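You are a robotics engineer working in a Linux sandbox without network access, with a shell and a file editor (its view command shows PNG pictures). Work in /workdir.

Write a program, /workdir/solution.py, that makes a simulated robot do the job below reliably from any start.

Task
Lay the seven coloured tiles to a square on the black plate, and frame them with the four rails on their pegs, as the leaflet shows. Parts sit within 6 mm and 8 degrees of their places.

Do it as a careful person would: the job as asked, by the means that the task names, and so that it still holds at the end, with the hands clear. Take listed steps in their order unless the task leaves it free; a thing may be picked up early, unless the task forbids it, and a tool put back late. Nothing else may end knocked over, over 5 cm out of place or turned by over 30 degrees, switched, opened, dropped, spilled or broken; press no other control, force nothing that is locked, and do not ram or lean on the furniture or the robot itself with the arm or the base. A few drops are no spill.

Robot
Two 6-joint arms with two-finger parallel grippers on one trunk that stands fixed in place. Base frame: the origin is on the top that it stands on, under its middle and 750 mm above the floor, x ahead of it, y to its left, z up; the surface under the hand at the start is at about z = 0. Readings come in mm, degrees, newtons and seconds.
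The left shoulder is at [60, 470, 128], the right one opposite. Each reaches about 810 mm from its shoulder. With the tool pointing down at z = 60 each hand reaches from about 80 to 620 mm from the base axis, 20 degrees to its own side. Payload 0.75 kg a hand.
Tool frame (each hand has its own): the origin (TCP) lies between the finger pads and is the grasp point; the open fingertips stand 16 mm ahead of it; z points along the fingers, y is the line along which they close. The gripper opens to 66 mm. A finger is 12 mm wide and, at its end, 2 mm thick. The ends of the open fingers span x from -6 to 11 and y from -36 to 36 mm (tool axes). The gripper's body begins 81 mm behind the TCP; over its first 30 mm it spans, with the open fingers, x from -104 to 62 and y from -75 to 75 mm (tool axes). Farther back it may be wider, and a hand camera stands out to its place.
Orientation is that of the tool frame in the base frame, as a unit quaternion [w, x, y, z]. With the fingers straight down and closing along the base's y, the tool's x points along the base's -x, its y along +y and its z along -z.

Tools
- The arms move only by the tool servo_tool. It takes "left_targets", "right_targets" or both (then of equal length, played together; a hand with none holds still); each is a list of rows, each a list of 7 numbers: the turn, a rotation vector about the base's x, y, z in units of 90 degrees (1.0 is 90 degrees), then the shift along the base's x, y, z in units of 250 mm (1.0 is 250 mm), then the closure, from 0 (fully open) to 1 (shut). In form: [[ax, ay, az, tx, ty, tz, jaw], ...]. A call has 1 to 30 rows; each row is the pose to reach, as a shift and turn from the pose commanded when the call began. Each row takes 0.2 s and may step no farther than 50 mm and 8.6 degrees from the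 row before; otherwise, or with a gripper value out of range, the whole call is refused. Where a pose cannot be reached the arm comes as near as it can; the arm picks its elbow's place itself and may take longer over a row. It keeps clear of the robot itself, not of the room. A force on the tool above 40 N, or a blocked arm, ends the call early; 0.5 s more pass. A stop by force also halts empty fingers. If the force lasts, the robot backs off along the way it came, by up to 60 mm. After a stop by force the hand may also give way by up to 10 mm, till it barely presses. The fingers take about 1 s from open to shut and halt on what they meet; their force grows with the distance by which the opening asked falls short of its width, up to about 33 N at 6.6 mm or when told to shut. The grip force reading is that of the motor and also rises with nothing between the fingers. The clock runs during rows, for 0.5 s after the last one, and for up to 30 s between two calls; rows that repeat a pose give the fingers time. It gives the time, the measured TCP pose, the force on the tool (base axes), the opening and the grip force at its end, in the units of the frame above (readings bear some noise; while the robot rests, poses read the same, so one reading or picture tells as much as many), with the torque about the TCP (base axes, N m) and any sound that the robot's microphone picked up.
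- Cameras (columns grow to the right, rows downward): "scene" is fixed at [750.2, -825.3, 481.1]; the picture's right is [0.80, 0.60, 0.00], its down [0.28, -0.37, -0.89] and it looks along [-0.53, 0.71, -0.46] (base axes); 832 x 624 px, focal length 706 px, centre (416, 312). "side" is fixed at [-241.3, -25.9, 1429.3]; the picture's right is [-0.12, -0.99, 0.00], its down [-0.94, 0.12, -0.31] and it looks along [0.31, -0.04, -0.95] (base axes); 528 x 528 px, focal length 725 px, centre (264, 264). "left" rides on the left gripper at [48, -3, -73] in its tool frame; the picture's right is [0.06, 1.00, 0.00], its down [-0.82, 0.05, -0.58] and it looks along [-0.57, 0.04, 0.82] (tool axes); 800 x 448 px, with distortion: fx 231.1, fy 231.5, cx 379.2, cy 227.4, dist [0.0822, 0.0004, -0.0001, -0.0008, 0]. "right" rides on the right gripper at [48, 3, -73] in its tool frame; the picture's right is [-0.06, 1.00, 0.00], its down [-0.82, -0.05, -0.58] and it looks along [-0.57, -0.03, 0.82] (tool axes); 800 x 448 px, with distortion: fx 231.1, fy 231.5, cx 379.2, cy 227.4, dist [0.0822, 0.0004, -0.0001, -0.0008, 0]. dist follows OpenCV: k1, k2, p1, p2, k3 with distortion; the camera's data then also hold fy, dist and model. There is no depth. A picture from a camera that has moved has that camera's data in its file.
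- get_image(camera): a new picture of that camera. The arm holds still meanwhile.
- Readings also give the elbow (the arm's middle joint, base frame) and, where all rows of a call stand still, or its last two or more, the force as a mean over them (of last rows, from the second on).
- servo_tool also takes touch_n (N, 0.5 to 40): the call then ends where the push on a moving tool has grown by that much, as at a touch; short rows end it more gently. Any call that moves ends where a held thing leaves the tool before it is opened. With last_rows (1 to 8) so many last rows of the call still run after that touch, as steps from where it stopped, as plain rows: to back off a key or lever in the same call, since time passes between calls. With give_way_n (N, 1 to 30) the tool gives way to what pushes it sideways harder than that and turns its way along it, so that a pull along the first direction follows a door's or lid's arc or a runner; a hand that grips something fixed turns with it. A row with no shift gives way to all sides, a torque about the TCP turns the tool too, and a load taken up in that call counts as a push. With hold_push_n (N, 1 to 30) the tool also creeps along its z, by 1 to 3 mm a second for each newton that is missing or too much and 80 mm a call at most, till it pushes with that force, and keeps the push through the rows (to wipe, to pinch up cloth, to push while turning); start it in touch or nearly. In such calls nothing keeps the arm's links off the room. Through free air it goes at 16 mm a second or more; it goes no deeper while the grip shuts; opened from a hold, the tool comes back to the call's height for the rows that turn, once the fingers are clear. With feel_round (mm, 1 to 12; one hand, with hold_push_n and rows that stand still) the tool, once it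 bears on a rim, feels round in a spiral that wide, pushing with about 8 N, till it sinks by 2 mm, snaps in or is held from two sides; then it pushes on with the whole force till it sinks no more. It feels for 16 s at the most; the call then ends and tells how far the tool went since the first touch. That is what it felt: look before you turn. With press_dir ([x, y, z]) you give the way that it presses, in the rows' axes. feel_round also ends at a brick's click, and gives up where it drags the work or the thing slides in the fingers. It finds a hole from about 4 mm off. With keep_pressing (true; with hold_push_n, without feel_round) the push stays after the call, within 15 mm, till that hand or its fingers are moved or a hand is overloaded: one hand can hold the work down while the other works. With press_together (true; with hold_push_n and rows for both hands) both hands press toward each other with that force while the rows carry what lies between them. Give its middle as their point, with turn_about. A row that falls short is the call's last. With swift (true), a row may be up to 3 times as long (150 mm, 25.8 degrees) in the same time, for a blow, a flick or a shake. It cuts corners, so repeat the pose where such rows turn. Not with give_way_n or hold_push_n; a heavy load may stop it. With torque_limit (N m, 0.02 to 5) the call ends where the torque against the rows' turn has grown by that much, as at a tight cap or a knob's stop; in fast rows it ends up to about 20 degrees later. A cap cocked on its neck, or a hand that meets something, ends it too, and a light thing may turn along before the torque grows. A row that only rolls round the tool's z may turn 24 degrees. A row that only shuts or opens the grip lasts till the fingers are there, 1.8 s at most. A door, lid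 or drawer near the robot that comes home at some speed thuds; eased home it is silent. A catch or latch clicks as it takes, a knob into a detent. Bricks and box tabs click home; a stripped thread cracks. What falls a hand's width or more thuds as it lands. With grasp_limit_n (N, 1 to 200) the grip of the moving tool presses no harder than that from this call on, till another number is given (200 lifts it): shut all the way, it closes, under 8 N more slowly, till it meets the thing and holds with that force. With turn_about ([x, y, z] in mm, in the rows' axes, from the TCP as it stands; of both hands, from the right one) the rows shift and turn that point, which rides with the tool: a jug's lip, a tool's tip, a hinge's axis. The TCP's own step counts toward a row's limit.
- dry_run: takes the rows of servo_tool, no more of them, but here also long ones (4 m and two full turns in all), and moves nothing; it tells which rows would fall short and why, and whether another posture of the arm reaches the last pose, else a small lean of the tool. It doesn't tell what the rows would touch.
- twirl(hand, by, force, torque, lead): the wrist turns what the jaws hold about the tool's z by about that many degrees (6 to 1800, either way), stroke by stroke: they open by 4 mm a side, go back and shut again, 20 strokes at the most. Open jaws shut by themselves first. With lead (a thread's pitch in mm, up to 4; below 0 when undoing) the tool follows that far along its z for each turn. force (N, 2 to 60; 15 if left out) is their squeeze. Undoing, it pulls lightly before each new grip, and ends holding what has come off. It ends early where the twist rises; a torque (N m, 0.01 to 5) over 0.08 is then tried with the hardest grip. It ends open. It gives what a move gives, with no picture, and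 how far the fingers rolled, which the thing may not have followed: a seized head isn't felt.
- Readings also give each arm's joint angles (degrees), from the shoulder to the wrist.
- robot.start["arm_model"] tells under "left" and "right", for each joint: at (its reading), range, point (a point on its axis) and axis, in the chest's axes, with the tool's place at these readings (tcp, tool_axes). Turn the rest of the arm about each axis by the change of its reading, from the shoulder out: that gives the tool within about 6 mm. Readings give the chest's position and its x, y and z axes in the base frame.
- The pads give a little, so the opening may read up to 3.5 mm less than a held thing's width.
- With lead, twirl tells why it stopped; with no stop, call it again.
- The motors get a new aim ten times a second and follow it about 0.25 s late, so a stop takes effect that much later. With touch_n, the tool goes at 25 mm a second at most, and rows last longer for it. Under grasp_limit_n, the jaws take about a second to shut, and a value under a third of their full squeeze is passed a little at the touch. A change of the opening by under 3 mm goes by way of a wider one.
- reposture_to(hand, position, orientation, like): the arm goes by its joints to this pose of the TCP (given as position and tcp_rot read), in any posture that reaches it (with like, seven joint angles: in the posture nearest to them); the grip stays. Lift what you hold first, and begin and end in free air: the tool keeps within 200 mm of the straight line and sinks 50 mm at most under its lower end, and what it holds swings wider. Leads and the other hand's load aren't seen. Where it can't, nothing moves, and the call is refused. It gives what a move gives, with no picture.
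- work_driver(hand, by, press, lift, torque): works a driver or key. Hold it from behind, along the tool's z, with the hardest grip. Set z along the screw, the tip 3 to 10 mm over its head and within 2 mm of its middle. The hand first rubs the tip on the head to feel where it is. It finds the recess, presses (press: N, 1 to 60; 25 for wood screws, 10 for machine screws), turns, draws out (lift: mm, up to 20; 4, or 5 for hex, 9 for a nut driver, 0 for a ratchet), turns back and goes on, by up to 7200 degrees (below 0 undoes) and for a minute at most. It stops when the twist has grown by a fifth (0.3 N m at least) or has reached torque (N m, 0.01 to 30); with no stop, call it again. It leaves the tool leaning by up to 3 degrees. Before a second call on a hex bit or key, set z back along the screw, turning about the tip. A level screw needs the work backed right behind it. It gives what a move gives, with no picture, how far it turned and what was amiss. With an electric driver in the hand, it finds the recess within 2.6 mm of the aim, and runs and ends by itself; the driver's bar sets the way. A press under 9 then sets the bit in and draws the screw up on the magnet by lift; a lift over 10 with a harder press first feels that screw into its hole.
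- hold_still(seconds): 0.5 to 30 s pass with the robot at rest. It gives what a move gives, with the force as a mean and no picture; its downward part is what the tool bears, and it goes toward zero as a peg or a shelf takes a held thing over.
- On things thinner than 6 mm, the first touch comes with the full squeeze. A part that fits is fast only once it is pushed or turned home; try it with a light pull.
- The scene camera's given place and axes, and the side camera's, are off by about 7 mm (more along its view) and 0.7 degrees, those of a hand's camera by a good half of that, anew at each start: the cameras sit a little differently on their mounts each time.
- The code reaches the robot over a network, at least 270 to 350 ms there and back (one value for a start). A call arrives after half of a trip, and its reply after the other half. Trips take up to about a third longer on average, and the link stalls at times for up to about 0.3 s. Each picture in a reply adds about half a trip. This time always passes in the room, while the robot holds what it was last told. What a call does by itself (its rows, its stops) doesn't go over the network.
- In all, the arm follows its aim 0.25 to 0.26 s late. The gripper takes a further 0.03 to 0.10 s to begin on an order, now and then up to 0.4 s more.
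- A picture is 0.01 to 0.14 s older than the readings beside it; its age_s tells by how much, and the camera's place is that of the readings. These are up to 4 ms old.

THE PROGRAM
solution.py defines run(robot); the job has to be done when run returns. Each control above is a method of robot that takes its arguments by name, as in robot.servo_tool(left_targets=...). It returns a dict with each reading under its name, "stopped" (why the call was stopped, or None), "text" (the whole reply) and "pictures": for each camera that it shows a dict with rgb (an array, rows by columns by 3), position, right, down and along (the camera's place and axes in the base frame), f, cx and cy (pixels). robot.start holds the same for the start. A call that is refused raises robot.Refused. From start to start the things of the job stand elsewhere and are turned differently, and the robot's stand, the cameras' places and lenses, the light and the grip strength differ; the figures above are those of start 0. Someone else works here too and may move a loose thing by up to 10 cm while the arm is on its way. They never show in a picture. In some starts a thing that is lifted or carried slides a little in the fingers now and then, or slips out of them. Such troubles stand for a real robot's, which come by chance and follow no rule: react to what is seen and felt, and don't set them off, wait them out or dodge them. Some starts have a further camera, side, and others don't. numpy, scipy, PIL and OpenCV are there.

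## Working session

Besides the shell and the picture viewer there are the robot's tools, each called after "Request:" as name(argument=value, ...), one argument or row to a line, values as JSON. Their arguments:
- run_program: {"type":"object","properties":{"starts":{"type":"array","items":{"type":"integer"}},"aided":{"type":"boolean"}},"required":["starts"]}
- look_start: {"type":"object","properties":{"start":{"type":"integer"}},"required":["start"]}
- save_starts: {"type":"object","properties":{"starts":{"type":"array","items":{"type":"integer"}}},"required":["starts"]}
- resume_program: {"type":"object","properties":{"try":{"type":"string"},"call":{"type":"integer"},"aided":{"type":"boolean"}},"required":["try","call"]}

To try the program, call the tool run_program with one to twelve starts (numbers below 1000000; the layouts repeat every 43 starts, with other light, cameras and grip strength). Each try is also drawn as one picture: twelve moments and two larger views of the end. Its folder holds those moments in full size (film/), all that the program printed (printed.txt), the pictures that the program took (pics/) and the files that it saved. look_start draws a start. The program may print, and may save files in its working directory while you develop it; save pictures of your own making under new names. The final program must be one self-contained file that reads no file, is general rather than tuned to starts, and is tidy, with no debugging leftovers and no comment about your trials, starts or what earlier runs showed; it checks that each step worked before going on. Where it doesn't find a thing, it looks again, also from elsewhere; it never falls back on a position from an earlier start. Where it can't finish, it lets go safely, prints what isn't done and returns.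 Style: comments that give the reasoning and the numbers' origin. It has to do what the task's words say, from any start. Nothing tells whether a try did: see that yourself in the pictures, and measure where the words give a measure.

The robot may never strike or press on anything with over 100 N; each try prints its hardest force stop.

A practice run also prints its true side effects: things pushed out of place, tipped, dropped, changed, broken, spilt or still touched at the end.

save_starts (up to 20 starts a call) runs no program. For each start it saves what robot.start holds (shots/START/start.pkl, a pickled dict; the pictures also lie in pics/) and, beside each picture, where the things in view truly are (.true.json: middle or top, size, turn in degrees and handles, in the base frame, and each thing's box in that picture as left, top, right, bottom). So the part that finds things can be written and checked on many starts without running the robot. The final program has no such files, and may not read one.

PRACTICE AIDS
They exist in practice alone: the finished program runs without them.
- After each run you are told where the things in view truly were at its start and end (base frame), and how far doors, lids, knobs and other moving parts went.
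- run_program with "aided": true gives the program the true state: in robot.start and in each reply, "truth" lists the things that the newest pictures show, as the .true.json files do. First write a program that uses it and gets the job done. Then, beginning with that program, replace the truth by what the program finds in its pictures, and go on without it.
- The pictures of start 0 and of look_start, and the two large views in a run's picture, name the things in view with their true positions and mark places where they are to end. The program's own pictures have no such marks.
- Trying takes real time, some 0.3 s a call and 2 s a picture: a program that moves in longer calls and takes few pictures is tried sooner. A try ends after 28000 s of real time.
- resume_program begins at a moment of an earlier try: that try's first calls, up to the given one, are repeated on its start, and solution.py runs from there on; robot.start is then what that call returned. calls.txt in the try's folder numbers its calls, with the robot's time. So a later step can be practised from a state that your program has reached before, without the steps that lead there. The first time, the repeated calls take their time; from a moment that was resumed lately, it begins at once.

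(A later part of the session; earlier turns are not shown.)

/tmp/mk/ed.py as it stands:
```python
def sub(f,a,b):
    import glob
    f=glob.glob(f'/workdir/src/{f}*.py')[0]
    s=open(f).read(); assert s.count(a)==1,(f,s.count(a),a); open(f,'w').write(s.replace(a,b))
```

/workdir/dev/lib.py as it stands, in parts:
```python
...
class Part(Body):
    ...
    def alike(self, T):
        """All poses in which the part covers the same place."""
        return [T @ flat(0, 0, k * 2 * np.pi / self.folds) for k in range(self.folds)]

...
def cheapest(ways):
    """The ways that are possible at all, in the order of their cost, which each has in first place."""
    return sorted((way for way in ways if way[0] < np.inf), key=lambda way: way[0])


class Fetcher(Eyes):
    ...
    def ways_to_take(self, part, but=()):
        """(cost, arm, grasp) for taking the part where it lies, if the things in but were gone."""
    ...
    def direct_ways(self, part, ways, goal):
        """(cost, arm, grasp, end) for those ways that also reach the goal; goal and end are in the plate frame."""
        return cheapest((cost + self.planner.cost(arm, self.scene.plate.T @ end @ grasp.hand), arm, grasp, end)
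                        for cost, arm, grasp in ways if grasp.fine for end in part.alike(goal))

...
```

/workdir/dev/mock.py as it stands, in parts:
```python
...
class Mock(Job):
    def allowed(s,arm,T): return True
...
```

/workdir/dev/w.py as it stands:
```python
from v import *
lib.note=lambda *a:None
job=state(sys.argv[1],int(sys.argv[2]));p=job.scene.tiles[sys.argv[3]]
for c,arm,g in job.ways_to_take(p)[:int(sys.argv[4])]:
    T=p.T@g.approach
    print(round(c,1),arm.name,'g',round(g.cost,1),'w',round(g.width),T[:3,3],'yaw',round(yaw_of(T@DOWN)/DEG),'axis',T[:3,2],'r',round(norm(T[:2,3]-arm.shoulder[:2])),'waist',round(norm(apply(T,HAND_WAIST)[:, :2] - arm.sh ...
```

```bash
cd /workdir && cat src/p3_arm.py && cat src/p6_scene.py
```

```text
# ---------------------------------------------------------------------- arms

OPEN = 66.0
# Friction lets a joint rest this far short of its command, with the wrist 500 mm out.
JOINT_PLAY = np.array([0.16, 1.0, 0.54, 0.24, 0.29, 0.22]) * DEG
STROKE = 35.0       # a descent this long, slowing down, ends within about 0.6 mm of where it last did



class Arm:
    """One arm, driven in terms of the true pose of its fingertips."""

    def __init__(self, robot, name):
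        self.robot, self.name = robot, name
        self.side = 1 if name == "left" else -1
        self.shoulder = np.array([60.0, 470.0 * self.side, 128.0])
        self.mount = flat(-2.0, 0, 0, -TCP_TO_TIP - 1.5) @ tool_camera(self.side)
        self.tint = np.ones(3)          # the camera's colour cast
        self.errors = np.zeros(15)      # 6 joint zeros, 3 of the foot's place, 6 of the tip's pose
        self.bias = np.zeros(6)         # joint angles behind the camera's pose, less those read
        self.heading = np.zeros(6)      # each joint's last direction
        self.read(robot.start)
        self.command = forward(self.shoulder, self.q + self.lead(self.q))
        self.jaw = 1 - min(self.gap / OPEN, 1.0)

    def read(self, reply):
        w, *xyz = reply[self.name + "_tcp_rot"]
        tcp = pose(Rotation.from_quat([*xyz, w]).as_matrix(), reply[self.name + "_position"])
        self.q = inverse(self.shoulder, tcp) + self.bias
        self.gap = reply[self.name + "_finger_gap"]
        self.force = np.array(reply[self.name + "_wrist_force"])

    def hand_at(self, q, errors=None):
        e = self.errors if errors is None else errors
        return forward(self.shoulder + e[6:9], q + e[:6]) @ flat(2.0, 0, 0, TCP_TO_TIP) @ twist(e[9:])

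    @property
    def hand(self):
        return self.hand_at(self.q)

    def joints_for(self, T):
        e = self.errors
        return inverse(self.shoulder + e[6:9], T @ inv(flat(2.0, 0, 0, TCP_TO_TIP) @ twist(e[9:]))) - e[:6]

    def reaches(self, T):
        q = self.joints_for(T)
        return bool(np.all(q > JOINT_LOW) and np.all(q < JOINT_HIGH))

    def bearing(self, point):
        return np.arctan2(*(point[:2] - self.shoulder[:2])[::-1])

    def lead(self, q):
        """How far each joint's command has to be ahead: its sag under gravity and its friction."""
        lever = ((rot_y(q[1]) @ UPPER_ARM)[0] + FOREARM * np.sin(q[1] + q[2])) / 500
        sag = np.array([0, -1.14 * lever, -0.27 * np.sin(q[1] + q[2]), 0, 0, 0]) * DEG
        return sag + self.heading * JOINT_PLAY * (1, max(1.2 * lever - 0.2, 0.3), 1, 1, 1, 1)

    def rows(self, poses):
        return [[*map(float, turn_of(T[:3, :3] @ self.command[:3, :3].T) / (90 * DEG)),
                 *map(float, (T[:3, 3] - self.command[:3, 3]) / 250), float(self.jaw)] for T in poses]

    def send(self, targets, **options):
        """Command TCP poses, cut into rows of a legal length. Returns why it stopped, if it did."""
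        poses, last = [], self.command
        for T in targets:
            shift, swing = T[:3, 3] - last[:3, 3], turn_of(T[:3, :3] @ last[:3, :3].T)
            count = int(max(norm(shift) / 49, norm(swing) / (8.4 * DEG))) + 1
            poses += [pose(turn(swing * k) @ last[:3, :3], last[:3, 3] + shift * k)
                      for k in np.arange(1, count + 1) / count]
            last = T
        for i in range(0, len(poses), 20):      # 20 rows turn by less than 180 degrees
            reply = self.robot.servo_tool(**{self.name + "_targets": self.rows(poses[i:i + 20])}, **options)
            self.command = poses[i:i + 20][-1]
            self.read(reply)
            if reply["stopped"]:
                self.heading = np.zeros(6)
                self.settle(1.0)
                return reply["stopped"]
        return None

    def settle(self, trust):
        """Rows count from a command that is never reported: infer it from where the arm rests."""
        inferred = forward(self.shoulder, self.q + self.lead(self.q))
        self.command = self.command @ twist(trust * twist_of(inv(self.command) @ inferred))

    def follow(self, path, trust=1.0, rest=False, **options):
        """Go through joint angles; trust says how much of the final miss is taken as lasting.

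        While its command stays ahead, the arm creeps on by 1 to 3 mm, most of all when the
        jaws move. With rest, the command comes back to where the joints are free of strain.
        """
        targets, before = [], self.q
        for q in path:
            self.heading = np.clip(self.heading + (q - before) / (0.15 * DEG), -1, 1)
            aim = q + self.lead(q)
            aim[2] = max(aim[2], JOINT_LOW[2] - 5 * DEG)
            targets.append(forward(self.shoulder, aim))
            before = q
        if rest:
            self.heading = np.zeros(6)
            targets.append(forward(self.shoulder, before + self.lead(before)))
        stopped = self.send(targets, **options)
        self.settle(trust)
        return stopped

    def line(self, A, B, step):
        """Poses along the straight line from A to B, turning the way that the wrist can."""
        def split(T):
            yaw, bearing = yaw_of(T @ DOWN), self.bearing(T[:3, 3])
            return np.r_[T[:3, 3], bearing + wrap(yaw - bearing), turn_of((rot_z(yaw) @ DOWN[:3, :3]).T @ T[:3, :3])]
        a, b = split(A), split(B)
        count = int(max(norm((b - a)[:3]) / step, norm((b - a)[3:]) / (7 * DEG))) + 1
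        return [pose(rot_z(v[3]) @ DOWN[:3, :3] @ turn(v[4:]), v[:3]) for v in np.linspace(a, b, count + 1)[1:]]

    def go(self, *poses, step=35.0, **options):
        path = sum((self.line(A, B, step) for A, B in zip((self.hand,) + poses, poses)), [])
        return self.follow([self.joints_for(T) for T in path], **options)

    def rise(self, height):
        """Back out along the fingers, gently, since they may be close beside something; then straight up."""
        out = [self.hand @ flat(0, 0, 0, -d) for d in (3.5, 11)]
        up = [raised(out[1], k * max(height - 11, 0)) for k in (0.45, 1)]
        return self.follow([self.joints_for(T) for T in out + up], trust=0.5)

    def relax(self):
        """Stay where the hand is, without pressing on whatever it touches."""
        self.follow([], trust=0.0, rest=True)

    def land(self, T, trust, slant=np.zeros(3)):
        """Come down on T, with every joint arriving from the same side each time. Returns the miss.

        slant is how far to the side the hand still is, for each millimetre of height.
        """
        q = self.joints_for(T)
        # Shoulder and elbow both have to move well, else one of them sticks.
        change = q - self.joints_for(raised(T, 5))
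        share = np.clip(change[2] / change[1], 0.5, 2)
        back = (forward(self.shoulder, q - 0.01 * np.array([0, 1, share, 0, -1 - share, 0]))
                - forward(self.shoulder, q))[:3, 3]
        back = max((STROKE * (back / back[2] + k * slant) for k in (1, 1.4, 0.7)),
                   key=lambda back: min(*abs(q - self.joints_for(moved(T, back)))[1:3], 1.2 * DEG))
        down = [self.joints_for(moved(T, k * back)) for k in (1, 0.74, 0.5, 0.3, 0.15, 0.06, 0)]
        aside = np.array([1, 0, 0, 1.5, 0, 1.5]) * DEG
        hand = self.hand
        climb = T[2, 3] + STROKE - hand[2, 3]
        up = [self.joints_for(raised(hand, k * climb)) for k in ((0.2, 0.6, 1) if climb > 22 else ())]
        stopped = self.follow(up + [down[0] - aside, down[0] - aside / 2] + down, trust, rest=True)
        if stopped:
            raise Trouble(f"the {self.name} hand was stopped on its way down: {stopped}")
        return self.hand[:3, 3] - T[:3, 3]

    def aim_gap(self, gap):
        """The opening to ask for in the rows to come."""
        self.jaw = float(np.clip(1 - gap / OPEN, 0, 1))

    def set_gap(self, gap):
        self.aim_gap(gap)
        self.send([self.command])

    def lengthen(self, length):
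        """Take the fingertips as that much farther out; the camera stays where it is."""
        self.errors[11] += length
        self.mount = flat(0, 0, 0, -length) @ self.mount

    def would_reach(self, way, poses):
        """The robot's own word on whether, coming by that way, it reaches the poses without meeting itself."""
        rows = self.rows([forward(self.shoulder, self.joints_for(T)) for T in way + poses])
        text = self.robot.dry_run(**{self.name + "_targets": rows})["text"]
        short = text.partition("fall short")[2].partition("(")[0].replace(",", " ").split()
        return not any(word.isdigit() and int(word) > len(way) for word in short)

    def look(self):
        picture = self.robot.get_image(camera=self.name)["pictures"][self.name]
        u, _, v = np.linalg.svd(np.array([picture["right"], picture["down"], picture["along"]]).T)
        q = inverse(self.shoulder, pose(u @ v, picture["position"]) @ inv(tool_camera(self.side)))
        # The picture's pose is steadier than the readings, and has a zero of its own.
        self.bias = self.bias + 0.4 * (q - self.q)
        self.q = q
        return Shot(self, picture, q)


# ----------------------------------------------------------------- the scene

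LEAFLET_HALF, LEAFLET_LENGTH, LEAFLET_LEAN = 211.0, 300.0, 28 * DEG     # an A3 sheet on a stand
BOARD_TOP = 10.0


class Scene:
    """What lies where on the table, as far as the pictures have shown it."""

    def __init__(self):
        self.plate = Body(box(-1, 1, -1, 1) * PLATE_HALF, PLATE_TOP)
        self.anchor = None          # the plate's level pose, which each picture then refines
        self.pegs = [Body(ring(PEG_RADIUS + 0.2, 8), PEG_TOP) for _ in PEGS]
        self.board = Body(box(-95, 95, -100, 100), BOARD_TOP)
        ridge = LEAFLET_LENGTH * np.array([np.sin(LEAFLET_LEAN), np.cos(LEAFLET_LEAN)])
        self.leaflet = Body(np.array([(0, 0), (210, 0), ridge]), 2 * LEAFLET_HALF)      # lies on its side
        self.tiles = {name: Part(name) for name in TILES}
        self.rails = [Part("rail") for _ in range(4)]
        self.parts = [*self.tiles.values(), *self.rails]
        self.grid = Grid(-60, 680, -520, 520, 2.5)
        self.known = np.zeros(self.grid.shape, bool)      # cells that show the bare table or one of these things

    def set_plate(self, T):
        for part in self.parts:
            if part.laid:
                part.T = T @ inv(self.plate.T) @ part.T
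        self.plate.T = T
        for peg, place in zip(self.pegs, PEGS):
            peg.T = T @ flat(*place)

    def low_things(self, *but):
        return [b for b in (self.plate, self.board, *self.pegs, *self.parts) if b.T is not None and b not in but]

    def floor_at(self, point):
        """Height of the plate, board or table under a point."""
        return max([b.height for b in (self.plate, self.board)
                    if b.T is not None and outside(point, b.footprint) < 0], default=0.0)

    def find_leaflet(self, shots):
        """Slide the sheet's outline about behind the plate until white paper ends just there."""
        papers = []
        for shot in shots:
            rgb = np.float32(shot.rgb / shot.arm.tint)
            top = rgb.max(axis=2)
            papers.append(ramp(np.ptp(rgb, axis=2) / (top + 1), 0.25, 0.15) * ramp(top, 110, 150))

        def border(inset):
            half = LEAFLET_HALF - inset
            face = [(0, y, inset) for y in np.linspace(-200, 200, 40)] + \
                [(0, y, z) for y in (-half, half) for z in np.linspace(10, 230, 30)]
            return np.array(face) @ rot_y(LEAFLET_LEAN).T

        inner, outer = (np.vstack([border(sign * d) for d in (2, 5, 10)]) for sign in (1, -1))

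        def contrast(x):
            total = 0
            for shot, paper in zip(shots, papers):
                a, b = (shot.project(apply(self.plate.T @ flat(*x), p)) for p in (inner, outer))
                both = shot.sees(a) & shot.sees(b)
                total += paper[tuple(np.int32(a[both] + 0.5).T[::-1])].sum()
                total -= paper[tuple(np.int32(b[both] + 0.5).T[::-1])].sum()
            return total

        x = np.array([PLATE_HALF + 70, 0.0, 0.0])
        for ranges in ((70, 200, 20 * DEG), (30, 100, 6 * DEG), (8, 12, 2 * DEG)):
            for step in np.diag(ranges):
                x = max((x + k * step for k in np.linspace(-1, 1, 41)), key=contrast)
        note("leaflet", x, float(contrast(x)))
        if contrast(x) > 100:
            self.leaflet.T = self.plate.T @ flat(*x) @ pose(rot_x(np.pi / 2), (0, LEAFLET_HALF, 0))

    def views(self, shots, grid, z):
        """Each picture as it falls on the plane at height z, with a weight for each cell."""
        points = np.dstack([grid.points, np.full(grid.shape, z)])
        result = []
        for shot in shots:
            rgb, seen = grid.view(shot, z)
            eye = shot.camera[:3, 3]
            if self.leaflet.T is not None:
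                seen &= ~self.leaflet.hides(eye, points)
            glare = ramp(rgb.min(axis=-1), 190, 235)
            result.append((shot, rgb, seen * (1.02 - glare) * ramp(norm(points - eye, axis=-1), 520, 200) ** 2))
        return result

    @staticmethod
    def evidence(views, name):
        """From -1 to 1 for each cell, whether it has the named colour; 0 where no picture tells."""
        votes = sum(weight * (2 * coloured(shot, rgb, name) - 1) for shot, rgb, weight in views)
        return votes / (sum(weight for _, _, weight in views) + 0.01)

    def survey(self, shots):
        """Find the board, the bare table and all parts that are still unknown."""
        low, high = self.views(shots, self.grid, 4), self.views(shots, self.grid, 16)
        self.known |= self.evidence(low, "table") > 0.2
        if self.board.T is None:
            middle = self.views(shots, self.grid, BOARD_TOP)
            evidence = np.maximum(self.evidence(middle, "board"), -0.5 - 0.5 * self.evidence(middle, "table"))
            evidence[self.grid.mask(self.plate.footprint)] = -1
            score, x, y, yaw = self.grid.match(evidence, self.board.outline, 10, np.arange(-90, 90, 2) * DEG)
            note("board", float(score), x, y, yaw / DEG)
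            self.board.T = flat(x, y, yaw) if score > 0.3 else None
        for part in self.parts * 2:         # twice, since a part that lies on another helps to explain it
            if part.T is None:
                self.spot(part, high if part.is_rail else low, self.grid)
        for body in self.low_things():
            self.known |= cv2.dilate(np.uint8(self.grid.mask(body.footprint)), np.ones((11, 11), np.uint8)) > 0

    def spot(self, part, views, grid):
        """Match the part's shape to its colour's patches, and keep the first whose outline fits."""
        evidence = self.evidence(views, part.name)
        for other in self.parts:
            if other is not part and other.T is not None:
                # Another part may hide this one, or lie under it; a rail is never found twice.
                there = grid.mask(other.footprint)
                evidence[there] = -1 if other.name == part.name else 0.7 * evidence[there].clip(0)
        yaws = np.arange(0, 360 / part.folds, 3 if part.is_rail else 8) * DEG
        for attempt in range(3):
            score, x, y, yaw = grid.match(evidence, part.outline, 6, yaws)
            if score < 0.2:
                break
            guess = flat(x, y, yaw, self.floor_at(np.array([x, y])))
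            if not attempt:
                part.hint = guess[:3, 3]
            shots = sorted((shot for shot, _, _ in views),
                           key=lambda shot: -np.mean(shot.sees(shot.project(apply(guess, part.corners))))
                           / norm(shot.camera[:3, 3] - guess[:3, 3]) ** 2)[:3]
            there = grid.mask(hull(apply(guess, part.corners)))
            if evidence[there].mean() > 0.15 and self.measure(part, shots, guess, (9, 6, 4, 2, 2)):
                note("spot", part.name, float(score), float(evidence[there].mean()), part.middle, tilt_of(part.T) / DEG)
                return
            evidence[there] = -1

    def props(self, part, T):
        """Whether the part, at T, rests on the edge of something or on another part."""
        footprint, middle = hull(apply(T, part.corners)), apply(T, (0, 0, part.height / 2))
        for body in self.low_things(part, *self.pegs):
            if gap_between(footprint, body.footprint) < -1.5:
                if body not in self.parts:
                    if outside(middle, body.footprint) > -3:
                        return True
                elif body.middle[2] < middle[2] or body.laid and not (part.laid and part.is_rail >= body.is_rail):
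                    return True
        return False

    def measure(self, part, shots, guess, reaches, least=0.5):
        """Fit a part that lies somewhere, and keep its pose if the pictures bear it out."""
        floor = self.floor_at(guess[:2, 3])
        rolls, loose = ((0, 35, -35, 90), spread(5, 5, 6, 6)) if part.is_rail and not part.laid \
            else ((0,), spread(5, 3, 3, 6))
        starts = [part.resting(guess, floor, roll * DEG) for roll in rolls] + [guess] * bool(tilt_of(guess) > DEG)
        fits = [fit_part(shots, part, start, loose, reaches, self.parts) for start in starts]
        # A part slants only where something props it up ...
        rated = [(fit[1] - (0.06 if self.props(part, fit[0]) else 0.3) - 0.12 * ramp(tilt_of(fit[0]) / DEG, 12, 30), fit)
                 for fit in fits]
        # ... else it lies level on a floor of known height, which settles three of the six unknowns.
        for T in (starts[0], max(fits, key=lambda fit: fit[1])[0]):
            on_side = tilt_of(T) > 60 * DEG
            T = part.resting(T, self.floor_at(T[:2, 3]), np.pi / 2 * on_side)
            doubt = np.diag([4, 0.7, 4, 0.004, 0.05, 0.004]) ** 2 if on_side else spread(4, 0.7, 0.2, 3)
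            fit = fit_part(shots, part, T, doubt, reaches, self.parts)
            rated.append((fit[1] - 0.3 * self.props(part, fit[0]) - 0.12 * on_side, fit))
        if part.laid:       # it has most likely stayed; a wide search may take the shade of a rail for its edge
            fit = fit_part(shots, part, starts[0], spread(1.5, 0.7, 0.2, 1.5), (3, 2, 2), self.parts)
            rated.append((fit[1] + 0.03, fit))
        T, support, doubt = max(rated, key=lambda item: item[0])[1]
        note("  measure", part.name, T[:3, 3], yaw_of(T) / DEG, "tilt", tilt_of(T) / DEG, float(support), float(doubt), np.array([r[0] for r in rated]))
        if support > least and doubt < 4:
            part.T = T if T[2, 2] > 0 else part.rolled(T, np.pi)
            return True
        return False

    def lying_on(self, part):
        """The parts that overlap this one from above."""
        return [other for other in self.parts if other is not part and other.T is not None
                and other.middle[2] > part.middle[2] + 1 and gap_between(part.footprint, other.footprint) < -1.5]

    def refit_plate(self, shot):
        """Follow the plate, which is loose and also seems to shift a little with the arm's posture.

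        Returns whether the picture shows it where it is now taken to be.
        """
        T, _, good, wanted = near = fit_plate(shot, self.anchor, spread(0.8, 0.6, 0.15, 0.25), (4, 2), self.parts)
        if good < 0.9 * wanted or norm(T[:2, 3] - self.anchor[:2, 3]) > 1.2:
            wide = fit_plate(shot, self.anchor, spread(4, 0.6, 0.15, 1.5), (12, 8, 4, 2), self.parts)
            if firmness(wide) > firmness(near):
                T, _, good, wanted = wide
                self.anchor = flat(*T[:2, 3], yaw_of(T))
        note("  plate", self.anchor[:2, 3], twist_of(inv(self.anchor) @ T) / [1, 1, 1, DEG, DEG, DEG], good, wanted)
        self.set_plate(T)
        return good >= 0.6 * wanted - 4

    def free_places(self, part, yaw):
        """Poses in which the part would lie flat on the table or the board, with room for fingers."""
        points = self.grid.points[::5, ::5].reshape(-1, 2)
        outline = part.outline @ rot_z(yaw)[:2, :2].T
        rim = np.vstack([outline, (outline + np.roll(outline, 1, axis=0)) / 2])[:, None] + points
        room = cv2.distanceTransform(cv2.medianBlur(np.uint8(self.known), 5), cv2.DIST_L2, 3) * self.grid.cell
        cells = np.int32((rim - self.grid.origin) / self.grid.cell).clip(0, np.array(self.grid.shape) - 1)
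        floor = np.where(room[cells[..., 0], cells[..., 1]].min(axis=0) > 20, 0.0, np.nan)
        for body in self.low_things(part):
            inside = (outside(rim, body.footprint).max(axis=0) < -6) & (body is self.board)
            floor[(gap_between(outline, body.footprint, points) < 14) & ~inside] = np.nan
            floor[inside] += body.height
        return [flat(x, y, yaw, z) for (x, y), z in zip(points, floor) if z >= 0]
```

```bash
cd /workdir && cat src/p1_geometry.py && sed -n 1,100p src/p5_parts.py
```

```text
"""Lay the tangram on its plate and frame it, in the leaflet's order.

Units are mm and radians; a pose is a 4 x 4 matrix. The arms are soft and their
readings are off by degrees, so the program first calibrates each arm and its
hand camera against the fingers and the plate. It then measures every part from
close by, sets it down near its place and slides it home with the fingertips.
"""
from itertools import islice, product

import cv2
import numpy as np
from scipy.optimize import least_squares
from scipy.spatial.transform import Rotation

DEG = np.pi / 180
inv, norm = np.linalg.inv, np.linalg.norm


class Trouble(Exception):
    """A step did not work out; the caller may look again and repeat it."""


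# ------------------------------------------------------------------ geometry

def pose(rotation=np.eye(3), position=(0, 0, 0)):
    T = np.eye(4)
    T[:3, :3], T[:3, 3] = rotation, position
    return T


def turn(vector):
    return cv2.Rodrigues(np.asarray(vector, float))[0]


def turn_of(R):
    """Rotation vector of R, exact also for tiny angles."""
    v = np.array([R[2, 1] - R[1, 2], R[0, 2] - R[2, 0], R[1, 0] - R[0, 1]]) / 2
    angle = np.arctan2(norm(v), (np.trace(R) - 1) / 2)
    return v / np.sinc(angle / np.pi) if angle < 3 else cv2.Rodrigues(np.array(R))[0].ravel()


def rot_x(a):
    return turn((a, 0, 0))


def rot_y(a):
    c, s = np.cos(a), np.sin(a)
    return np.array([[c, 0, s], [0, 1, 0], [-s, 0, c]])


def rot_z(a):
    c, s = np.cos(a), np.sin(a)
    return np.array([[c, -s, 0], [s, c, 0], [0, 0, 1]])


def twist(six):
    return pose(turn(six[3:]), six[:3])


def twist_of(T):
    return np.r_[T[:3, 3], turn_of(T[:3, :3])]


def flat(x, y, yaw=0.0, z=0.0):
    return pose(rot_z(yaw), (x, y, z))


def moved(T, shift):
    return pose(T[:3, :3], T[:3, 3] + shift)


def raised(T, dz):
    return moved(T, (0, 0, dz))


def apply(T, points):
    return np.asarray(points) @ T[:3, :3].T + T[:3, 3]


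def at_height(points, z):
    points = np.asarray(points, float)
    return np.c_[points, np.full(len(points), z)]


def wrap(angle, period=2 * np.pi):
    return (angle + period / 2) % period - period / 2


def unit(v):
    return v / (norm(v, axis=-1, keepdims=True) + 1e-12)


def yaw_of(T):
    return np.arctan2(T[1, 0] - T[0, 1], T[0, 0] + T[1, 1])


def tilt_of(T):
    return np.arccos(min(1.0, abs(T[2, 2])))


def level(T):
    return flat(T[0, 3], T[1, 3], yaw_of(T), T[2, 3])


def box(x0, x1, y0, y1):
    return np.array([[x0, y0], [x1, y0], [x1, y1], [x0, y1]], float)


def normals(polygon):
    """Outward normals of a convex, anticlockwise polygon; side i starts at corner i."""
    sides = np.roll(polygon, -1, axis=0) - polygon
    return unit(np.c_[sides[:, 1], -sides[:, 0]])


def outside(points, polygon):
    """How far each point lies beyond the polygon's sides (below 0: inside)."""
    n = normals(polygon)
    return (points[..., :2] @ n.T - np.sum(polygon * n, axis=1)).max(axis=-1)


def gap_between(a, b, shifts=np.zeros(2)):
    """Gap between two convex polygons (below 0: overlap), for each shift of the first."""
    n = np.vstack([-normals(a), normals(b)])
    return ((a @ n.T).min(axis=0) - (b @ n.T).max(axis=0) + shifts @ n.T).max(axis=-1)


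def hull(points):
    return cv2.convexHull(np.float32(points[:, :2]))[:, 0].astype(float)


def ring(radius, count):
    return radius * np.array([rot_z(a)[:2, 0] for a in np.arange(count) * 2 * np.pi / count])


class Body:
    """A convex prism that stands on z = 0 of its frame; T is its pose, None while unknown."""

    def __init__(self, outline, height, T=None):
        self.outline, self.height, self.T = outline, height, T
        n = normals(outline)
        self.normals = np.vstack([at_height(n, 0), (0, 0, 1), (0, 0, -1)])
        self.offsets = np.r_[np.sum(outline * n, axis=1), height, 0]
        self.corners = np.vstack([at_height(outline, 0), at_height(outline, height)])

    def beyond(self, points):
        """How far points lie beyond each face."""
        return apply(inv(self.T), points) @ self.normals.T - self.offsets

    def hides(self, eye, points):
        """Whether the body, grown sideways by a millimetre, lies between the eye and each point."""
        start, end = (self.beyond(p) - (self.normals[:, 2] == 0) for p in (eye, points))
        t = start / np.where(abs(start - end) < 1e-9, 1e-9, start - end)
        enter = np.where(start > end, t, 0).max(axis=-1).clip(0)
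        leave = np.where(start <= end, t, 1).min(axis=-1)
        return (enter < leave) & ((1 - enter) * norm(points - eye, axis=-1) > 2)

    @property
    def footprint(self):
        return hull(apply(self.T, self.corners))

    @property
    def top(self):
        return apply(self.T, self.corners)[:, 2].max()

    @property
    def middle(self):
        return apply(self.T, (0, 0, self.height / 2))


DOWN = pose(rot_y(np.pi))


def hand_pose(position, yaw, pitch=0.0, roll=0.0):
    """Fingers down, the camera looking toward yaw; pitch leans them that way too."""
    return pose(rot_z(yaw) @ rot_y(np.pi - pitch) @ rot_x(roll), position)


# ---------------------------------------------------------------- kinematics
# Link sizes and joint ranges are those of robot.start["arm_model"].

UPPER_ARM = np.array([59.55, 0.0, 300.0])
FOREARM, WRIST_TO_TCP, TCP_TO_TIP = 300.0, 199.7, 16.0
JOINT_LOW = np.array([-170, -100, 24, -170, 8, -168]) * DEG     # elbow: 13 deg short of straight
JOINT_HIGH = np.array([170, 67, 172, 170, 123, 168]) * DEG


def forward(shoulder, q):
    R = rot_z(q[0]) @ rot_y(q[1])
    p = shoulder + R @ UPPER_ARM
    R = R @ rot_y(q[2])
    p = p + R[:, 2] * FOREARM
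    R = R @ rot_z(q[3]) @ rot_y(q[4]) @ rot_z(q[5])
    return pose(R, p + R[:, 2] * WRIST_TO_TCP)


def inverse(shoulder, T):
    """Elbow-up joint angles for a TCP pose; out of reach, the arm comes out straight."""
    w = T[:3, 3] - T[:3, 2] * WRIST_TO_TCP - shoulder
    upper, crank = norm(UPPER_ARM), np.arctan2(UPPER_ARM[0], UPPER_ARM[2])
    bend = np.arccos(np.clip((w @ w - upper ** 2 - FOREARM ** 2) / (2 * upper * FOREARM), -1, 1))
    lean = np.arctan2(norm(w[:2]), w[2]) - np.arctan2(FOREARM * np.sin(bend), upper + FOREARM * np.cos(bend))
    waist = np.arctan2(w[1], w[0])
    M = (rot_z(waist) @ rot_y(lean + bend)).T @ T[:3, :3]
    return np.array([waist, lean - crank, bend + crank, np.arctan2(M[1, 2], M[0, 2]),
                     np.arccos(np.clip(M[2, 2], -1, 1)), np.arctan2(M[2, 1], -M[2, 0])])


# --------------------------------------------------------------------- parts

# Corners of the tiles in the leaflet's square of 128 mm, in the plate frame, in steps of 32 mm.
TILES = {"pink": [(2, 2), (0, 0), (2, -2)], "blue": [(2, -2), (0, 0), (-2, -2)],
         "yellow": [(2, 2), (0, 2), (1, 1)], "orange": [(0, 0), (-1, 1), (-1, -1)],
         "red": [(-1, 1), (-2, 0), (-2, -2), (-1, -1)], "purple": [(0, 2), (-2, 2), (-2, 0)],
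         "green": [(0, 2), (-1, 1), (0, 0), (1, 1)]}
TILE_HEIGHT, TILE_INSET = 5.0, 0.2          # a tile is cut that much under its place, on each side
RAIL_HALF, RAIL_HEIGHT = np.array([73.0, 9.0]), 12.0
HOLES, HOLE_RADIUS = np.array([[45.0, 0], [-45.0, 0]]), 4.5
# The rails' places in the leaflet's order: far, right, left, near.
RAIL_HOMES = [flat(0, 0, k * np.pi / 2) @ flat(73.4, 9.1, np.pi / 2, PLATE_TOP) for k in (0, 3, 1, 2)]
# Hue range, least saturation, and range of brightness over the table's, after white balance.
COLOURS = {"red": (-6, 13, 0.4, 0.6, 9), "orange": (19, 32, 0.3, 0.93, 9), "rail": (17, 32, 0.28, 0.2, 0.9),
           "table": (36, 50, 0.25, 0.45, 9), "yellow": (55, 72, 0.4, 0.7, 9), "green": (85, 120, 0.18, 0.7, 9),
           "blue": (150, 215, 0.1, 0.88, 9), "purple": (270, 310, 0.3, 0.55, 9), "pink": (316, 345, 0.35, 0.6, 9),
           "board": (160, 215, 0.1, 0.4, 0.9)}


def coloured(shot, rgb, name, slack=0.0):
    """How well colours of this picture suit the named thing, from 0 to 1; slack widens the ranges."""
    hsv = cv2.cvtColor(np.float32(rgb / shot.arm.tint).reshape(1, -1, 3), cv2.COLOR_RGB2HSV).reshape(rgb.shape)
    first, last, saturation, dim, bright = COLOURS[name]
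    off = abs(wrap(hsv[..., 0] - (first + last) / 2, 360)) - (last - first) / 2 - 12 * slack
    light = hsv[..., 2] / shot.light
    return ramp(off, 3, -1) * ramp(hsv[..., 1] / saturation + slack / 2, 0.7, 1.1) * \
        ramp(np.minimum(light - dim, bright - light) + 0.4 * slack, -0.06, 0.04)


def same(rgb, other, lenient=False):
    """How alike two colours are, from 0 to 1; lenient allows for shade."""
    light = (rgb.sum(axis=-1) + 10) / (other.sum(axis=-1) + 10)
    cast = norm(rgb / light[..., None] - other, axis=-1) / (norm(other, axis=-1) + 1)
    return ramp(abs(np.log(light)) - 0.5 * lenient, 0.4, 0.15) * ramp(cast - 0.06 * lenient, 0.14, 0.06)


class Part(Body):
    """A tile or rail. Its frame lies under its centre of area; folds is its number of like turns."""

    def __init__(self, name):
        self.name, self.is_rail = name, name == "rail"
        self.laid = False       # whether it has been brought to its place on the plate
        self.hint = None        # while it is missing: the likeliest place to look
        self.folds = {"green": 4, "red": 2, "rail": 2}.get(name, 1)
        if self.is_rail:
            super().__init__(box(-1, 1, -1, 1) * RAIL_HALF, RAIL_HEIGHT)
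            self.home = RAIL_HOMES[0]
        else:
            corners = 32.0 * np.array(TILES[name])
            n, before = normals(corners), np.roll(normals(corners), 1, axis=0)
            inward = (n + before) / (1 + np.sum(n * before, axis=1))[:, None]
            super().__init__(corners - corners.mean(axis=0) - TILE_INSET * inward, TILE_HEIGHT)
            self.home = flat(*corners.mean(axis=0), z=PLATE_TOP)
            # The corners are rounded, which matters where a tip comes near a peg.
            sides = unit(np.roll(self.outline, -1, axis=0) - self.outline)
            blunt = np.vstack([self.outline + 1.5 * sides, self.outline - 1.5 * np.roll(sides, 1, axis=0)])
            self.corners = np.vstack([at_height(blunt, 0), at_height(blunt, TILE_HEIGHT)])
        points, sides = [], []
        for i, (a, b) in enumerate(zip(self.outline, np.roll(self.outline, -1, axis=0))):
            length = norm(b - a)
            for t in np.linspace(3.5, length - 3.5, int(np.clip(length / 3.5, 3, 20))) / length:
                points.append(a + t * (b - a))
                sides.append(i)
        self.samples, self.sample_sides = np.array(points), np.array(sides)

    def __str__(self):
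        return "a rail" if self.is_rail else f"the {self.name} tile"

    def lose(self, near=None):
        self.hint = self.middle if near is None else near
        self.T, self.laid = None, False

    def alike(self, T):
        """All poses in which the part covers the same place."""
        return [T @ flat(0, 0, k * 2 * np.pi / self.folds) for k in range(self.folds)]

    def rolled(self, T, angle):
        middle = flat(0, 0, 0, self.height / 2)
        return T @ middle @ pose(rot_x(angle)) @ inv(middle)

    def resting(self, T, floor, roll):
        """The part level on a floor about where it is at T; a rail may be rolled about its length."""
        x, y, _ = apply(T, (0, 0, self.height / 2))
        T = self.rolled(flat(x, y, yaw_of(T)), roll)
        return raised(T, floor - apply(T, self.corners)[:, 2].min())


def part_sightings(shot, part, T, reach, bodies, lifted):
    """The edges of the part, and rims of its holes, that this picture shows; and how many it should.

    A lying tile's sides are in shade, so its top face stands out. A rail's or a lifted
    tile's are nearly as bright as the top, and there the silhouette is the clear line.
    """
    M = inv(shot.camera) @ T
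    eye = inv(M)[:3, 3]
    facing = part.normals @ eye - part.offsets > 0
    silhouette = lifted or part.is_rail
```

```bash
cd /workdir && cat dev/mock.py && cat dev/lay.py && cat dev/m2.py && cat resume.sh && cat dev/x5.py && cat dev/ed.py && ls dev runs
```

```text
"""planner-only walk through each layout"""
from lay import *
import lib,time
def boxes(th):
    out=[]
    for n,l in th.items():
        for x in l:
            if not any(k in n for k in('tile','frame','rail board','leaflet','button','switch')) and 'size' in x and abs(x['centre'][0]-300)<450 and abs(x['centre'][1])<600 and x['foot_top_z'][0]>-5:
                a,b=x['size'][:2];out.append((n,Body(box(-a/2,a/2,-b/2,b/2),x['foot_top_z'][1],flat(*x['centre'][:2],x['yaw']*DEG))))
    return out
class Robot:
    def __init__(s,st): s.start=pickle.load(open(f'shots/{st}/start.pkl','rb'))
class Mock(Job):
    def allowed(s,arm,T): return True
    def examine(s,*a): return []
    def inspect(s): pass
    def fly(s,arm,T):
        load=apply(s.grip,s.held.corners) if s.held else np.zeros((0,3))
        A=s.at if arm is s.active else hand_pose((270,440*arm.side,210),-45*DEG*arm.side)
        s.planner.route(arm,A,raised(T,55),load);s.at=raised(T,55);s.active=arm
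    def pick(s,arm,part,grasp):
        T=part.T@grasp.approach;s.fly(arm,T);c=s.planner.cost(arm,T);r=s.room_for(part,grasp)
        un=finger_room(T,(grasp.width,grasp.opening),[b for n,b in s.extra])
        hullgap=min([b.beyond(apply(T,HAND_HULL)).max(1).min() for n,b in s.extra]+[99])
        s.txt.append(f"{part.name}:{arm.name[0]}"+(f"(c{c:.1f} g{grasp.cost:.1f} r{r:.1f} foot{norm(T[:2,3]-arm.shoulder[:2]):.0f} pole{norm(T[:2,3]):.0f})" if c>3 or grasp.cost>2.6 or r<1.5 else '')+(f"!!other{un:.0f},{hullgap:.0f}" if un<4 or hullgap<6 else ''))
        s.held,s.grasp,s.grip=part,grasp,inv(grasp.hand)
    def set_down(s,arm,T):
        s.fly(arm,T@inv(s.grip));p=s.held;s.txt[-1]+=f"->[{T[0,3]:.0f},{T[1,3]:.0f} c{s.planner.cost(arm,T@inv(s.grip)):.0f}]";p.T=p.resting(T,s.scene.floor_at(T[:2,3]),0);s.held=None
    def put(s,part,goal):
        arm,end=s.fetch(part,goal);T=s.hand_for(end);s.fly(arm,T);c=s.planner.cost(arm,T)
        if c>3: s.txt[-1]+=f"=>c{c:.1f}"
        part.T,part.laid,s.held=s.scene.plate.T@end,True,None
    def lay_rail(s,rail): s.put(rail,rail.home)
    def lay_tile(s,part): s.put(part,moved(part.home,(*WAITING[part.name],0)))
    def tidy(s,*a): pass
    def overhang(s,h): return -1
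def setup(st):
    th,P,rails=layout(st);job=Mock(Robot(st));sc=job.scene;job.txt=[]
    x=th['frame plate'][0];sc.anchor=flat(*x['centre'][:2],wrap(x['yaw']*DEG,np.pi/2));sc.set_plate(sc.anchor)
    x=th.get('rail board',[dict(centre=sc.anchor[:2,3]+(60,-235),yaw=-90)])[0];sc.board.T=flat(*x['centre'][:2],x['yaw']*DEG)
    sc.leaflet.T=sc.anchor@flat(176,-14)@pose(rot_x(np.pi/2),(0,LEAFLET_HALF,0))
    for k,T in P.items(): sc.tiles[k].T=T
    for r,(T,tilt,span) in zip(sc.rails,rails):
        pitch=np.arcsin(np.clip((span-12-(6*np.sin(2*tilt*DEG)+1 if tilt>15 else 0))/146,0,1)) if tilt<80 else 0
        roll=np.sqrt(max((tilt*DEG)**2-pitch**2,0)) if tilt>10 else 0
        c=[r.rolled(T@flat(0,0,0,6)@pose(rot_y(a*pitch))@flat(0,0,0,-6),b*roll) for a in(1,-1) for b in(1,-1)]
        def pen(T):
            pts=apply(T,np.vstack([(1-k)*r.corners+k*r.corners[[1,0,3,2,5,4,7,6]] for k in np.linspace(0,.5,12)]))
            return sum(np.clip(-b.beyond(pts).max(1),0,None).sum() for b in (sc.board,sc.plate))+np.clip(-pts[:,2],0,None).sum()
        r.T=min(c,key=pen)
    job.extra=boxes(th)
    sc.known[:]=True
    for b in [b for n,b in job.extra]+[Body(ring(60,8),9,flat(0,0))]+[Body(ring(100,8),9,flat(40,y)) for y in(470,-470)]+[Body(box(0,200,-215,215),9,sc.anchor@flat(170,-14))]: sc.known&=~sc.grid.mask(b.footprint)
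    return job
if __name__=='__main__':
    lib.note=lambda *a:None;lib.keep=lambda *a:None
    for st in map(int,sys.argv[1:]):
        try: job=setup(st)
        except KeyError as e: print(st,'no truth',e);continue
        t=time.time()
        if any(p.T is None for p in job.scene.parts): print(st,'incomplete',[p.name for p in job.scene.parts if p.T is None]);continue
        try: job.build()
        except Trouble as e: job.txt.append('TROUBLE '+str(e))
        print(st,'%.0fs'%(time.time()-t),*job.txt,flush=True)
from u import *
import json
REF={'pink':((118,287),32,(134.85-1.5,281.9-1),173.6),'blue':((447,363),-65,(440.1-1.5,347-1),166.1),'yellow':((173,-157),155,(166.5-1.5,-159.7-1),-63.5),
 'orange':((236,274),-6,(231.7-1.5,280-1),135.4),'red':((199,-88),-95,(199,-88),91.4),'purple':((379,229),-99,(382-1.5,233.2-1),131.7),'green':((126,125),-174,(126,125),51)}
OFF={k:inv(flat(*c,a*DEG))@flat(*m,b*DEG) for k,(c,a,m,b) in REF.items()}
NAMES={'large triangle tile':['pink','blue'],'small triangle tile':['yellow','orange'],'parallelogram tile':['red'],'medium triangle tile':['purple'],'square tile':['green']}
def things(s):
    lists=[json.load(open(f))['things'] for f in sorted(glob.glob(f'shots/{s}/pics/*.true.json'))]
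    lists.sort(key=lambda l:-sum('tile' in x['name'] for x in l))
    out={}
    for l in lists:
        for x in l:
            if 'size' in x and x['centre'] not in [y['centre'] for y in out.get(x['name'],[])]: out.setdefault(x['name'],[]).append(x)
    return out
def layout(s):
    th=things(s);P={}
    for n,names in NAMES.items():
        for x,k in zip(th.get(n,[]),names):
            P[k]=flat(*x['centre'][:2],x['yaw']*DEG,max(0,round(x['centre'][2]-3)))@OFF[k]
    rails=[]
    for x in th['frame rail']:
        span=x['foot_top_z'][1]-x['foot_top_z'][0]
        rails.append((flat(*x['centre'][:2],x['yaw']*DEG,x['centre'][2]-6),x['tilt'],span))
    return th,P,rails
if __name__=='__main__':
    for s in range(43):
        th,P,rails=layout(s);o=[]
        for k,T in list(P.items())+[('rail',r[0]) for r in rails]:
            for side in (1,-1):
                d=T[:2,3]-(60,470*side)
                if norm(d)<200:
                    g=grasps_of(Part(k))[0];ax=(T@g.hand)[:2,1];b=np.arctan2(d[1],d[0])
                    o.append(f"{k} r{norm((T@g.hand)[:2,3]-(60,470*side)):.0f} b{b/DEG*side:.0f} yaw{wrap(np.arctan2(ax[1],ax[0])-np.pi/2-b,np.pi)/DEG*side:.0f}")
        if len(P)<7 or len(rails)<4: o.append(f'only {len(P)} {len(rails)}')
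        if o: print(s,*o,sep=' | ')
from mock import *
lib.note=lambda *a:None;lib.keep=lambda *a:None
old=Planner.route
def route(s,arm,A,B,load):
    try: return old(s,arm,A,B,load)
    except Trouble:
        print(arm.name,'A',A[:3,3],yaw_of(A@DOWN)/DEG,tilt_of(A)/DEG,s.clearance(arm,A,load),'B',B[:3,3],yaw_of(B@DOWN)/DEG,s.clearance(arm,B,load),len(load))
        for T in arm.line(A,B,20): print(T[:3,3],round(yaw_of(T@DOWN)/DEG),round(s.clearance(arm,T,load)),round(s.clearance(arm,T)),round(norm(T[:2,3]-arm.shoulder[:2])-190),round(arm.joints_for(T)[2]/DEG))
        raise
Planner.route=route
np.set_printoptions(precision=0,suppress=True)
for st in map(int,sys.argv[1:]):
    job=setup(st)
    try: job.build()
    except Trouble as e: print(e)
    print([(n,b.T[:2,3],b.height,np.ptp(b.outline,axis=0)) for n,b in job.extra])
#!/bin/bash
# usage: resume.sh run call expfile : builds with the state kept at that call
cd /workdir
python3 - "$@" <<'PY'
import sys,pickle,zlib,base64
K=pickle.load(open(f'runs/{sys.argv[1]}/keep.pkl','rb'));c=int(sys.argv[2])
print('kept at',list(K['states']))
s=base64.b64encode(zlib.compress(K['states'][c])).decode()
open('dev/_r.py','w').write(open('dev/x5.py').read()+f"\nimport zlib,base64\nSTATE=zlib.decompress(base64.b64decode('{s}'));BASE={c}\n"
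 "def run(robot):\n    KEEP['base']=BASE\n    trial(restore(STATE,robot))\n"+open(sys.argv[3]).read())
PY
./build.sh dev/_r.py

def keep(job):
    """development: state to resume from"""
    robots = [a.robot for a in job.arms]
    for a in job.arms: a.robot = None
    def enc(o):
        if isinstance(o, (Job, Arm, Scene, Planner, Body, Grid, Grasp)):
            if id(o) not in memo:
                memo[id(o)] = None; memo[id(o)] = (type(o).__name__, {k: enc(v) for k, v in o.__dict__.items() if k != "grasps"})
            return ('@', id(o))
        if isinstance(o, dict): return {'__d': [(enc(k), enc(v)) for k, v in o.items()]}
        if isinstance(o, list): return [enc(v) for v in o]
        if isinstance(o, set): return {'__s': [enc(v) for v in o]}
        if isinstance(o, np.ndarray) and o.size > 200000: return None
        return o
    memo = {}; root = enc(job)
    KEEP.setdefault('states', {})[len(REC.log) - 1 + KEEP.get('base', 0)] = pickle.dumps((root, memo))
    for a, r in zip(job.arms, robots): a.robot = r
    note('KEPT')
def restore(data, robot):
    root, memo = pickle.loads(data)
    objs = {i: globals()[c].__new__(globals()[c]) for i, (c, _) in memo.items()}
    def dec(o):
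        if isinstance(o, tuple) and len(o) == 2 and isinstance(o[0], str) and o[0] == '@': return objs[o[1]]
        if isinstance(o, dict): return {dec(k): dec(v) for k, v in o['__d']} if '__d' in o else {dec(v) for v in o['__s']}
        if isinstance(o, list): return [dec(v) for v in o]
        return o
    for i, (c, d) in memo.items(): objs[i].__dict__.update({k: dec(v) for k, v in d.items()})
    job = dec(root); job.scene.grid = Scene().grid; job.grasps = {p: grasps_of(p) for p in job.scene.parts}
    for a in job.arms: a.robot = robot
    for p in job.scene.parts:
        fresh = Part(p.name).__dict__
        p.__dict__.update({k: v for k, v in fresh.items() if k not in p.__dict__ or k in ('corners', 'outline', 'offsets', 'samples')})
    job.__dict__.update({k: v for k, v in getattr(Job, 'DEFAULTS', {}).items() if k not in job.__dict__})
    return job
def sub(f,a,b):
    import glob
    f=glob.glob(f'/workdir/src/{f}*.py')[0]
    s=open(f).read(); assert s.count(a)==1,(f,s.count(a),a); open(f,'w').write(s.replace(a,b))
dev:
_r.py
a1.py
a10.py
a11.py
a12.py
a13.py
a2.py
a3.py
a4.py
a5.py
a6.py
a7.py
a8.py
a9.py
b1.py
b2.py
b3.py
b4.py
b5.py
b6.py
b7.py
b8.py
b9.py
c1.py
cl.py
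col.pkl
col2.pkl
d0.py
d1.py
d10.py
d11.py
d2.py
d3.py
d4.py
d5.py
d6.py
d7.py
d8.py
d9.py
dr.py
e1.py
e2.py
e3.py
ed.py
f1.py
f2.py
f3.py
fobs.pkl
g1.py
g2.py
g3.py
g4.py
k1.py
kin0.py
known_012_start13.pkl
known_012_start14.pkl
known_012_start16.pkl
known_012_start18.pkl
known_012_start23.pkl
known_012_start24.pkl
known_012_start29.pkl
known_012_start36.pkl
known_012_start42.pkl
known_012_start45.pkl
known_012_start6.pkl
known_012_start9.pkl
lay.py
lib.py
m2.py
mock.py
mock.txt
nt.sh
pl.pkl
pl.py
rec.py
rs.py
show.py
t1.py
t2.py
t3.py
t4.py
top.py
u.py
v.py
v1.py
v2.py
v3.py
v4.py
vis0.py
w.py
x1.py
x2.py
x3.py
x4.py
x5.py
x6.py

runs:
002_start1
005_start0
006_start0
007_start0
007_start4
008_start2
008_start3
008_start8
008_start9
009_start17
009_start3
009_start8
009_start9
010_start3
010_start8
010_start9
011_start10
012_start13
012_start14
012_start16
012_start18
012_start23
012_start24
012_start29
012_start36
012_start42
012_start45
012_start6
012_start9
013_start14
013_start36
013_start9
014_start0
015_start36
016_start36
017_start11
017_start17
017_start36
018_start11
018_start17
018_start36
019_start0
020_start11
021_start11
021_start16
021_start22
021_start36
022_start16
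023_start22
024_start11
025_start13
025_start15
025_start18
025_start21
025_start23
025_start29
025_start3
025_start7
```

```bash
cd /workdir && cat > /tmp/e.py <<'EOF'
import sys; sys.path.insert(0,'dev')
from ed import sub
sub('pa','''        return cheapest((cost + self.planner.cost(arm, self.scene.plate.T @ end @ grasp.hand), arm, grasp, end)
                        for cost, arm, grasp in ways if grasp.fine for end in part.alike(goal))
''','''        return cheapest((cost + self.laying_cost(arm, grasp, self.scene.plate.T @ end), arm, grasp, end)
                        for cost, arm, grasp in ways if grasp.clumsiness < np.inf for end in part.alike(goal))

    def laying_cost(self, arm, grasp, T):
        return grasp.clumsiness + self.planner.cost(arm, T @ grasp.hand)

    def takers(self, part, goal):
        """(cost, arm, grasp) of the ways that suit each arm best for laying the part, wherever it comes from."""
        return [way for arm in self.arms
                for way in cheapest((grasp.cost + self.laying_cost(arm, grasp, self.scene.plate.T @ end), arm, grasp)
                                    for grasp in self.grasps[part] if grasp.cost + grasp.clumsiness < 6
                                    for end in part.alike(goal))[:4]]
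''')
sub('pa','''            ways = self.ways_to_take(part)
            for cost, arm, grasp, end in self.direct_ways(part, ways, goal)[:12]:
                if cost < ways[0][0] + 6 + 3 * detours and self.allowed(arm, part.T @ grasp.approach) \\
''','''            ways = self.ways_to_take(part)
            detour = min([way[0] for way in self.takers(part, goal)] + [20]) + 4 + 3 * detours
            for cost, arm, grasp, end in self.direct_ways(part, ways, goal)[:12]:
                if cost < ways[0][0] + detour and self.allowed(arm, part.T @ grasp.approach) \\
''')
sub('pa','''        takers = []
        for taker in self.arms:
            takers += cheapest((cost(taker, end @ grasp.hand) + grasp.cost, taker, grasp)
                               for grasp in self.grasps[part] if grasp.fine and grasp.cost < 4.5
                               for end in part.alike(home))[:4]
''','''        takers = self.takers(part, part.home)
''')
EOF
python3 /tmp/e.py && grep -n "fine" src/* dev/mock.py dev/w.py; ./build.sh dev/x5.py && cd /workdir && (PYTHONPATH=dev timeout 560 python3 dev/mock.py $(seq 0 21) > /tmp/m1.txt 2>&1 & PYTHONPATH=dev timeout 560 python3 dev/mock.py $(seq 22 42) > /tmp/m2.txt 2>&1; wait); cat /tmp/m1.txt /tmp/m2.txt
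```

```text
src/p4_plate.py:105:        fine = cv2.resize(red, None, fx=4, fy=4)
src/p4_plate.py:107:            np.uint8(fine > 0.6 * ground + 0.4 * np.percentile(bright, 40)))
src/p4_plate.py:110:            if 0.5 < size / area < 1.7 and min(x, y) > 0 and max(x + w, y + h) < len(fine):
src/p6_scene.py:14:        self.anchor = None          # the plate's level pose, which each picture then refines
Traceback (most recent call last):
  File "/workdir/dev/mock.py", line 2, in <module>
    from lay import *
  File "/workdir/dev/lay.py", line 1, in <module>
    from u import *
  File "/workdir/dev/u.py", line 2, in <module>
    from lib import *
  File "/workdir/dev/lib.py", line 10, in <module>
    import cv2
ModuleNotFoundError: No module named 'cv2'
Traceback (most recent call last):
  File "/workdir/dev/mock.py", line 2, in <module>
    from lay import *
  File "/workdir/dev/lay.py", line 1, in <module>
    from u import *
  File "/workdir/dev/u.py", line 2, in <module>
    from lib import *
  File "/workdir/dev/lib.py", line 10, in <module>
    import cv2
ModuleNotFoundError: No module named 'cv2'
```

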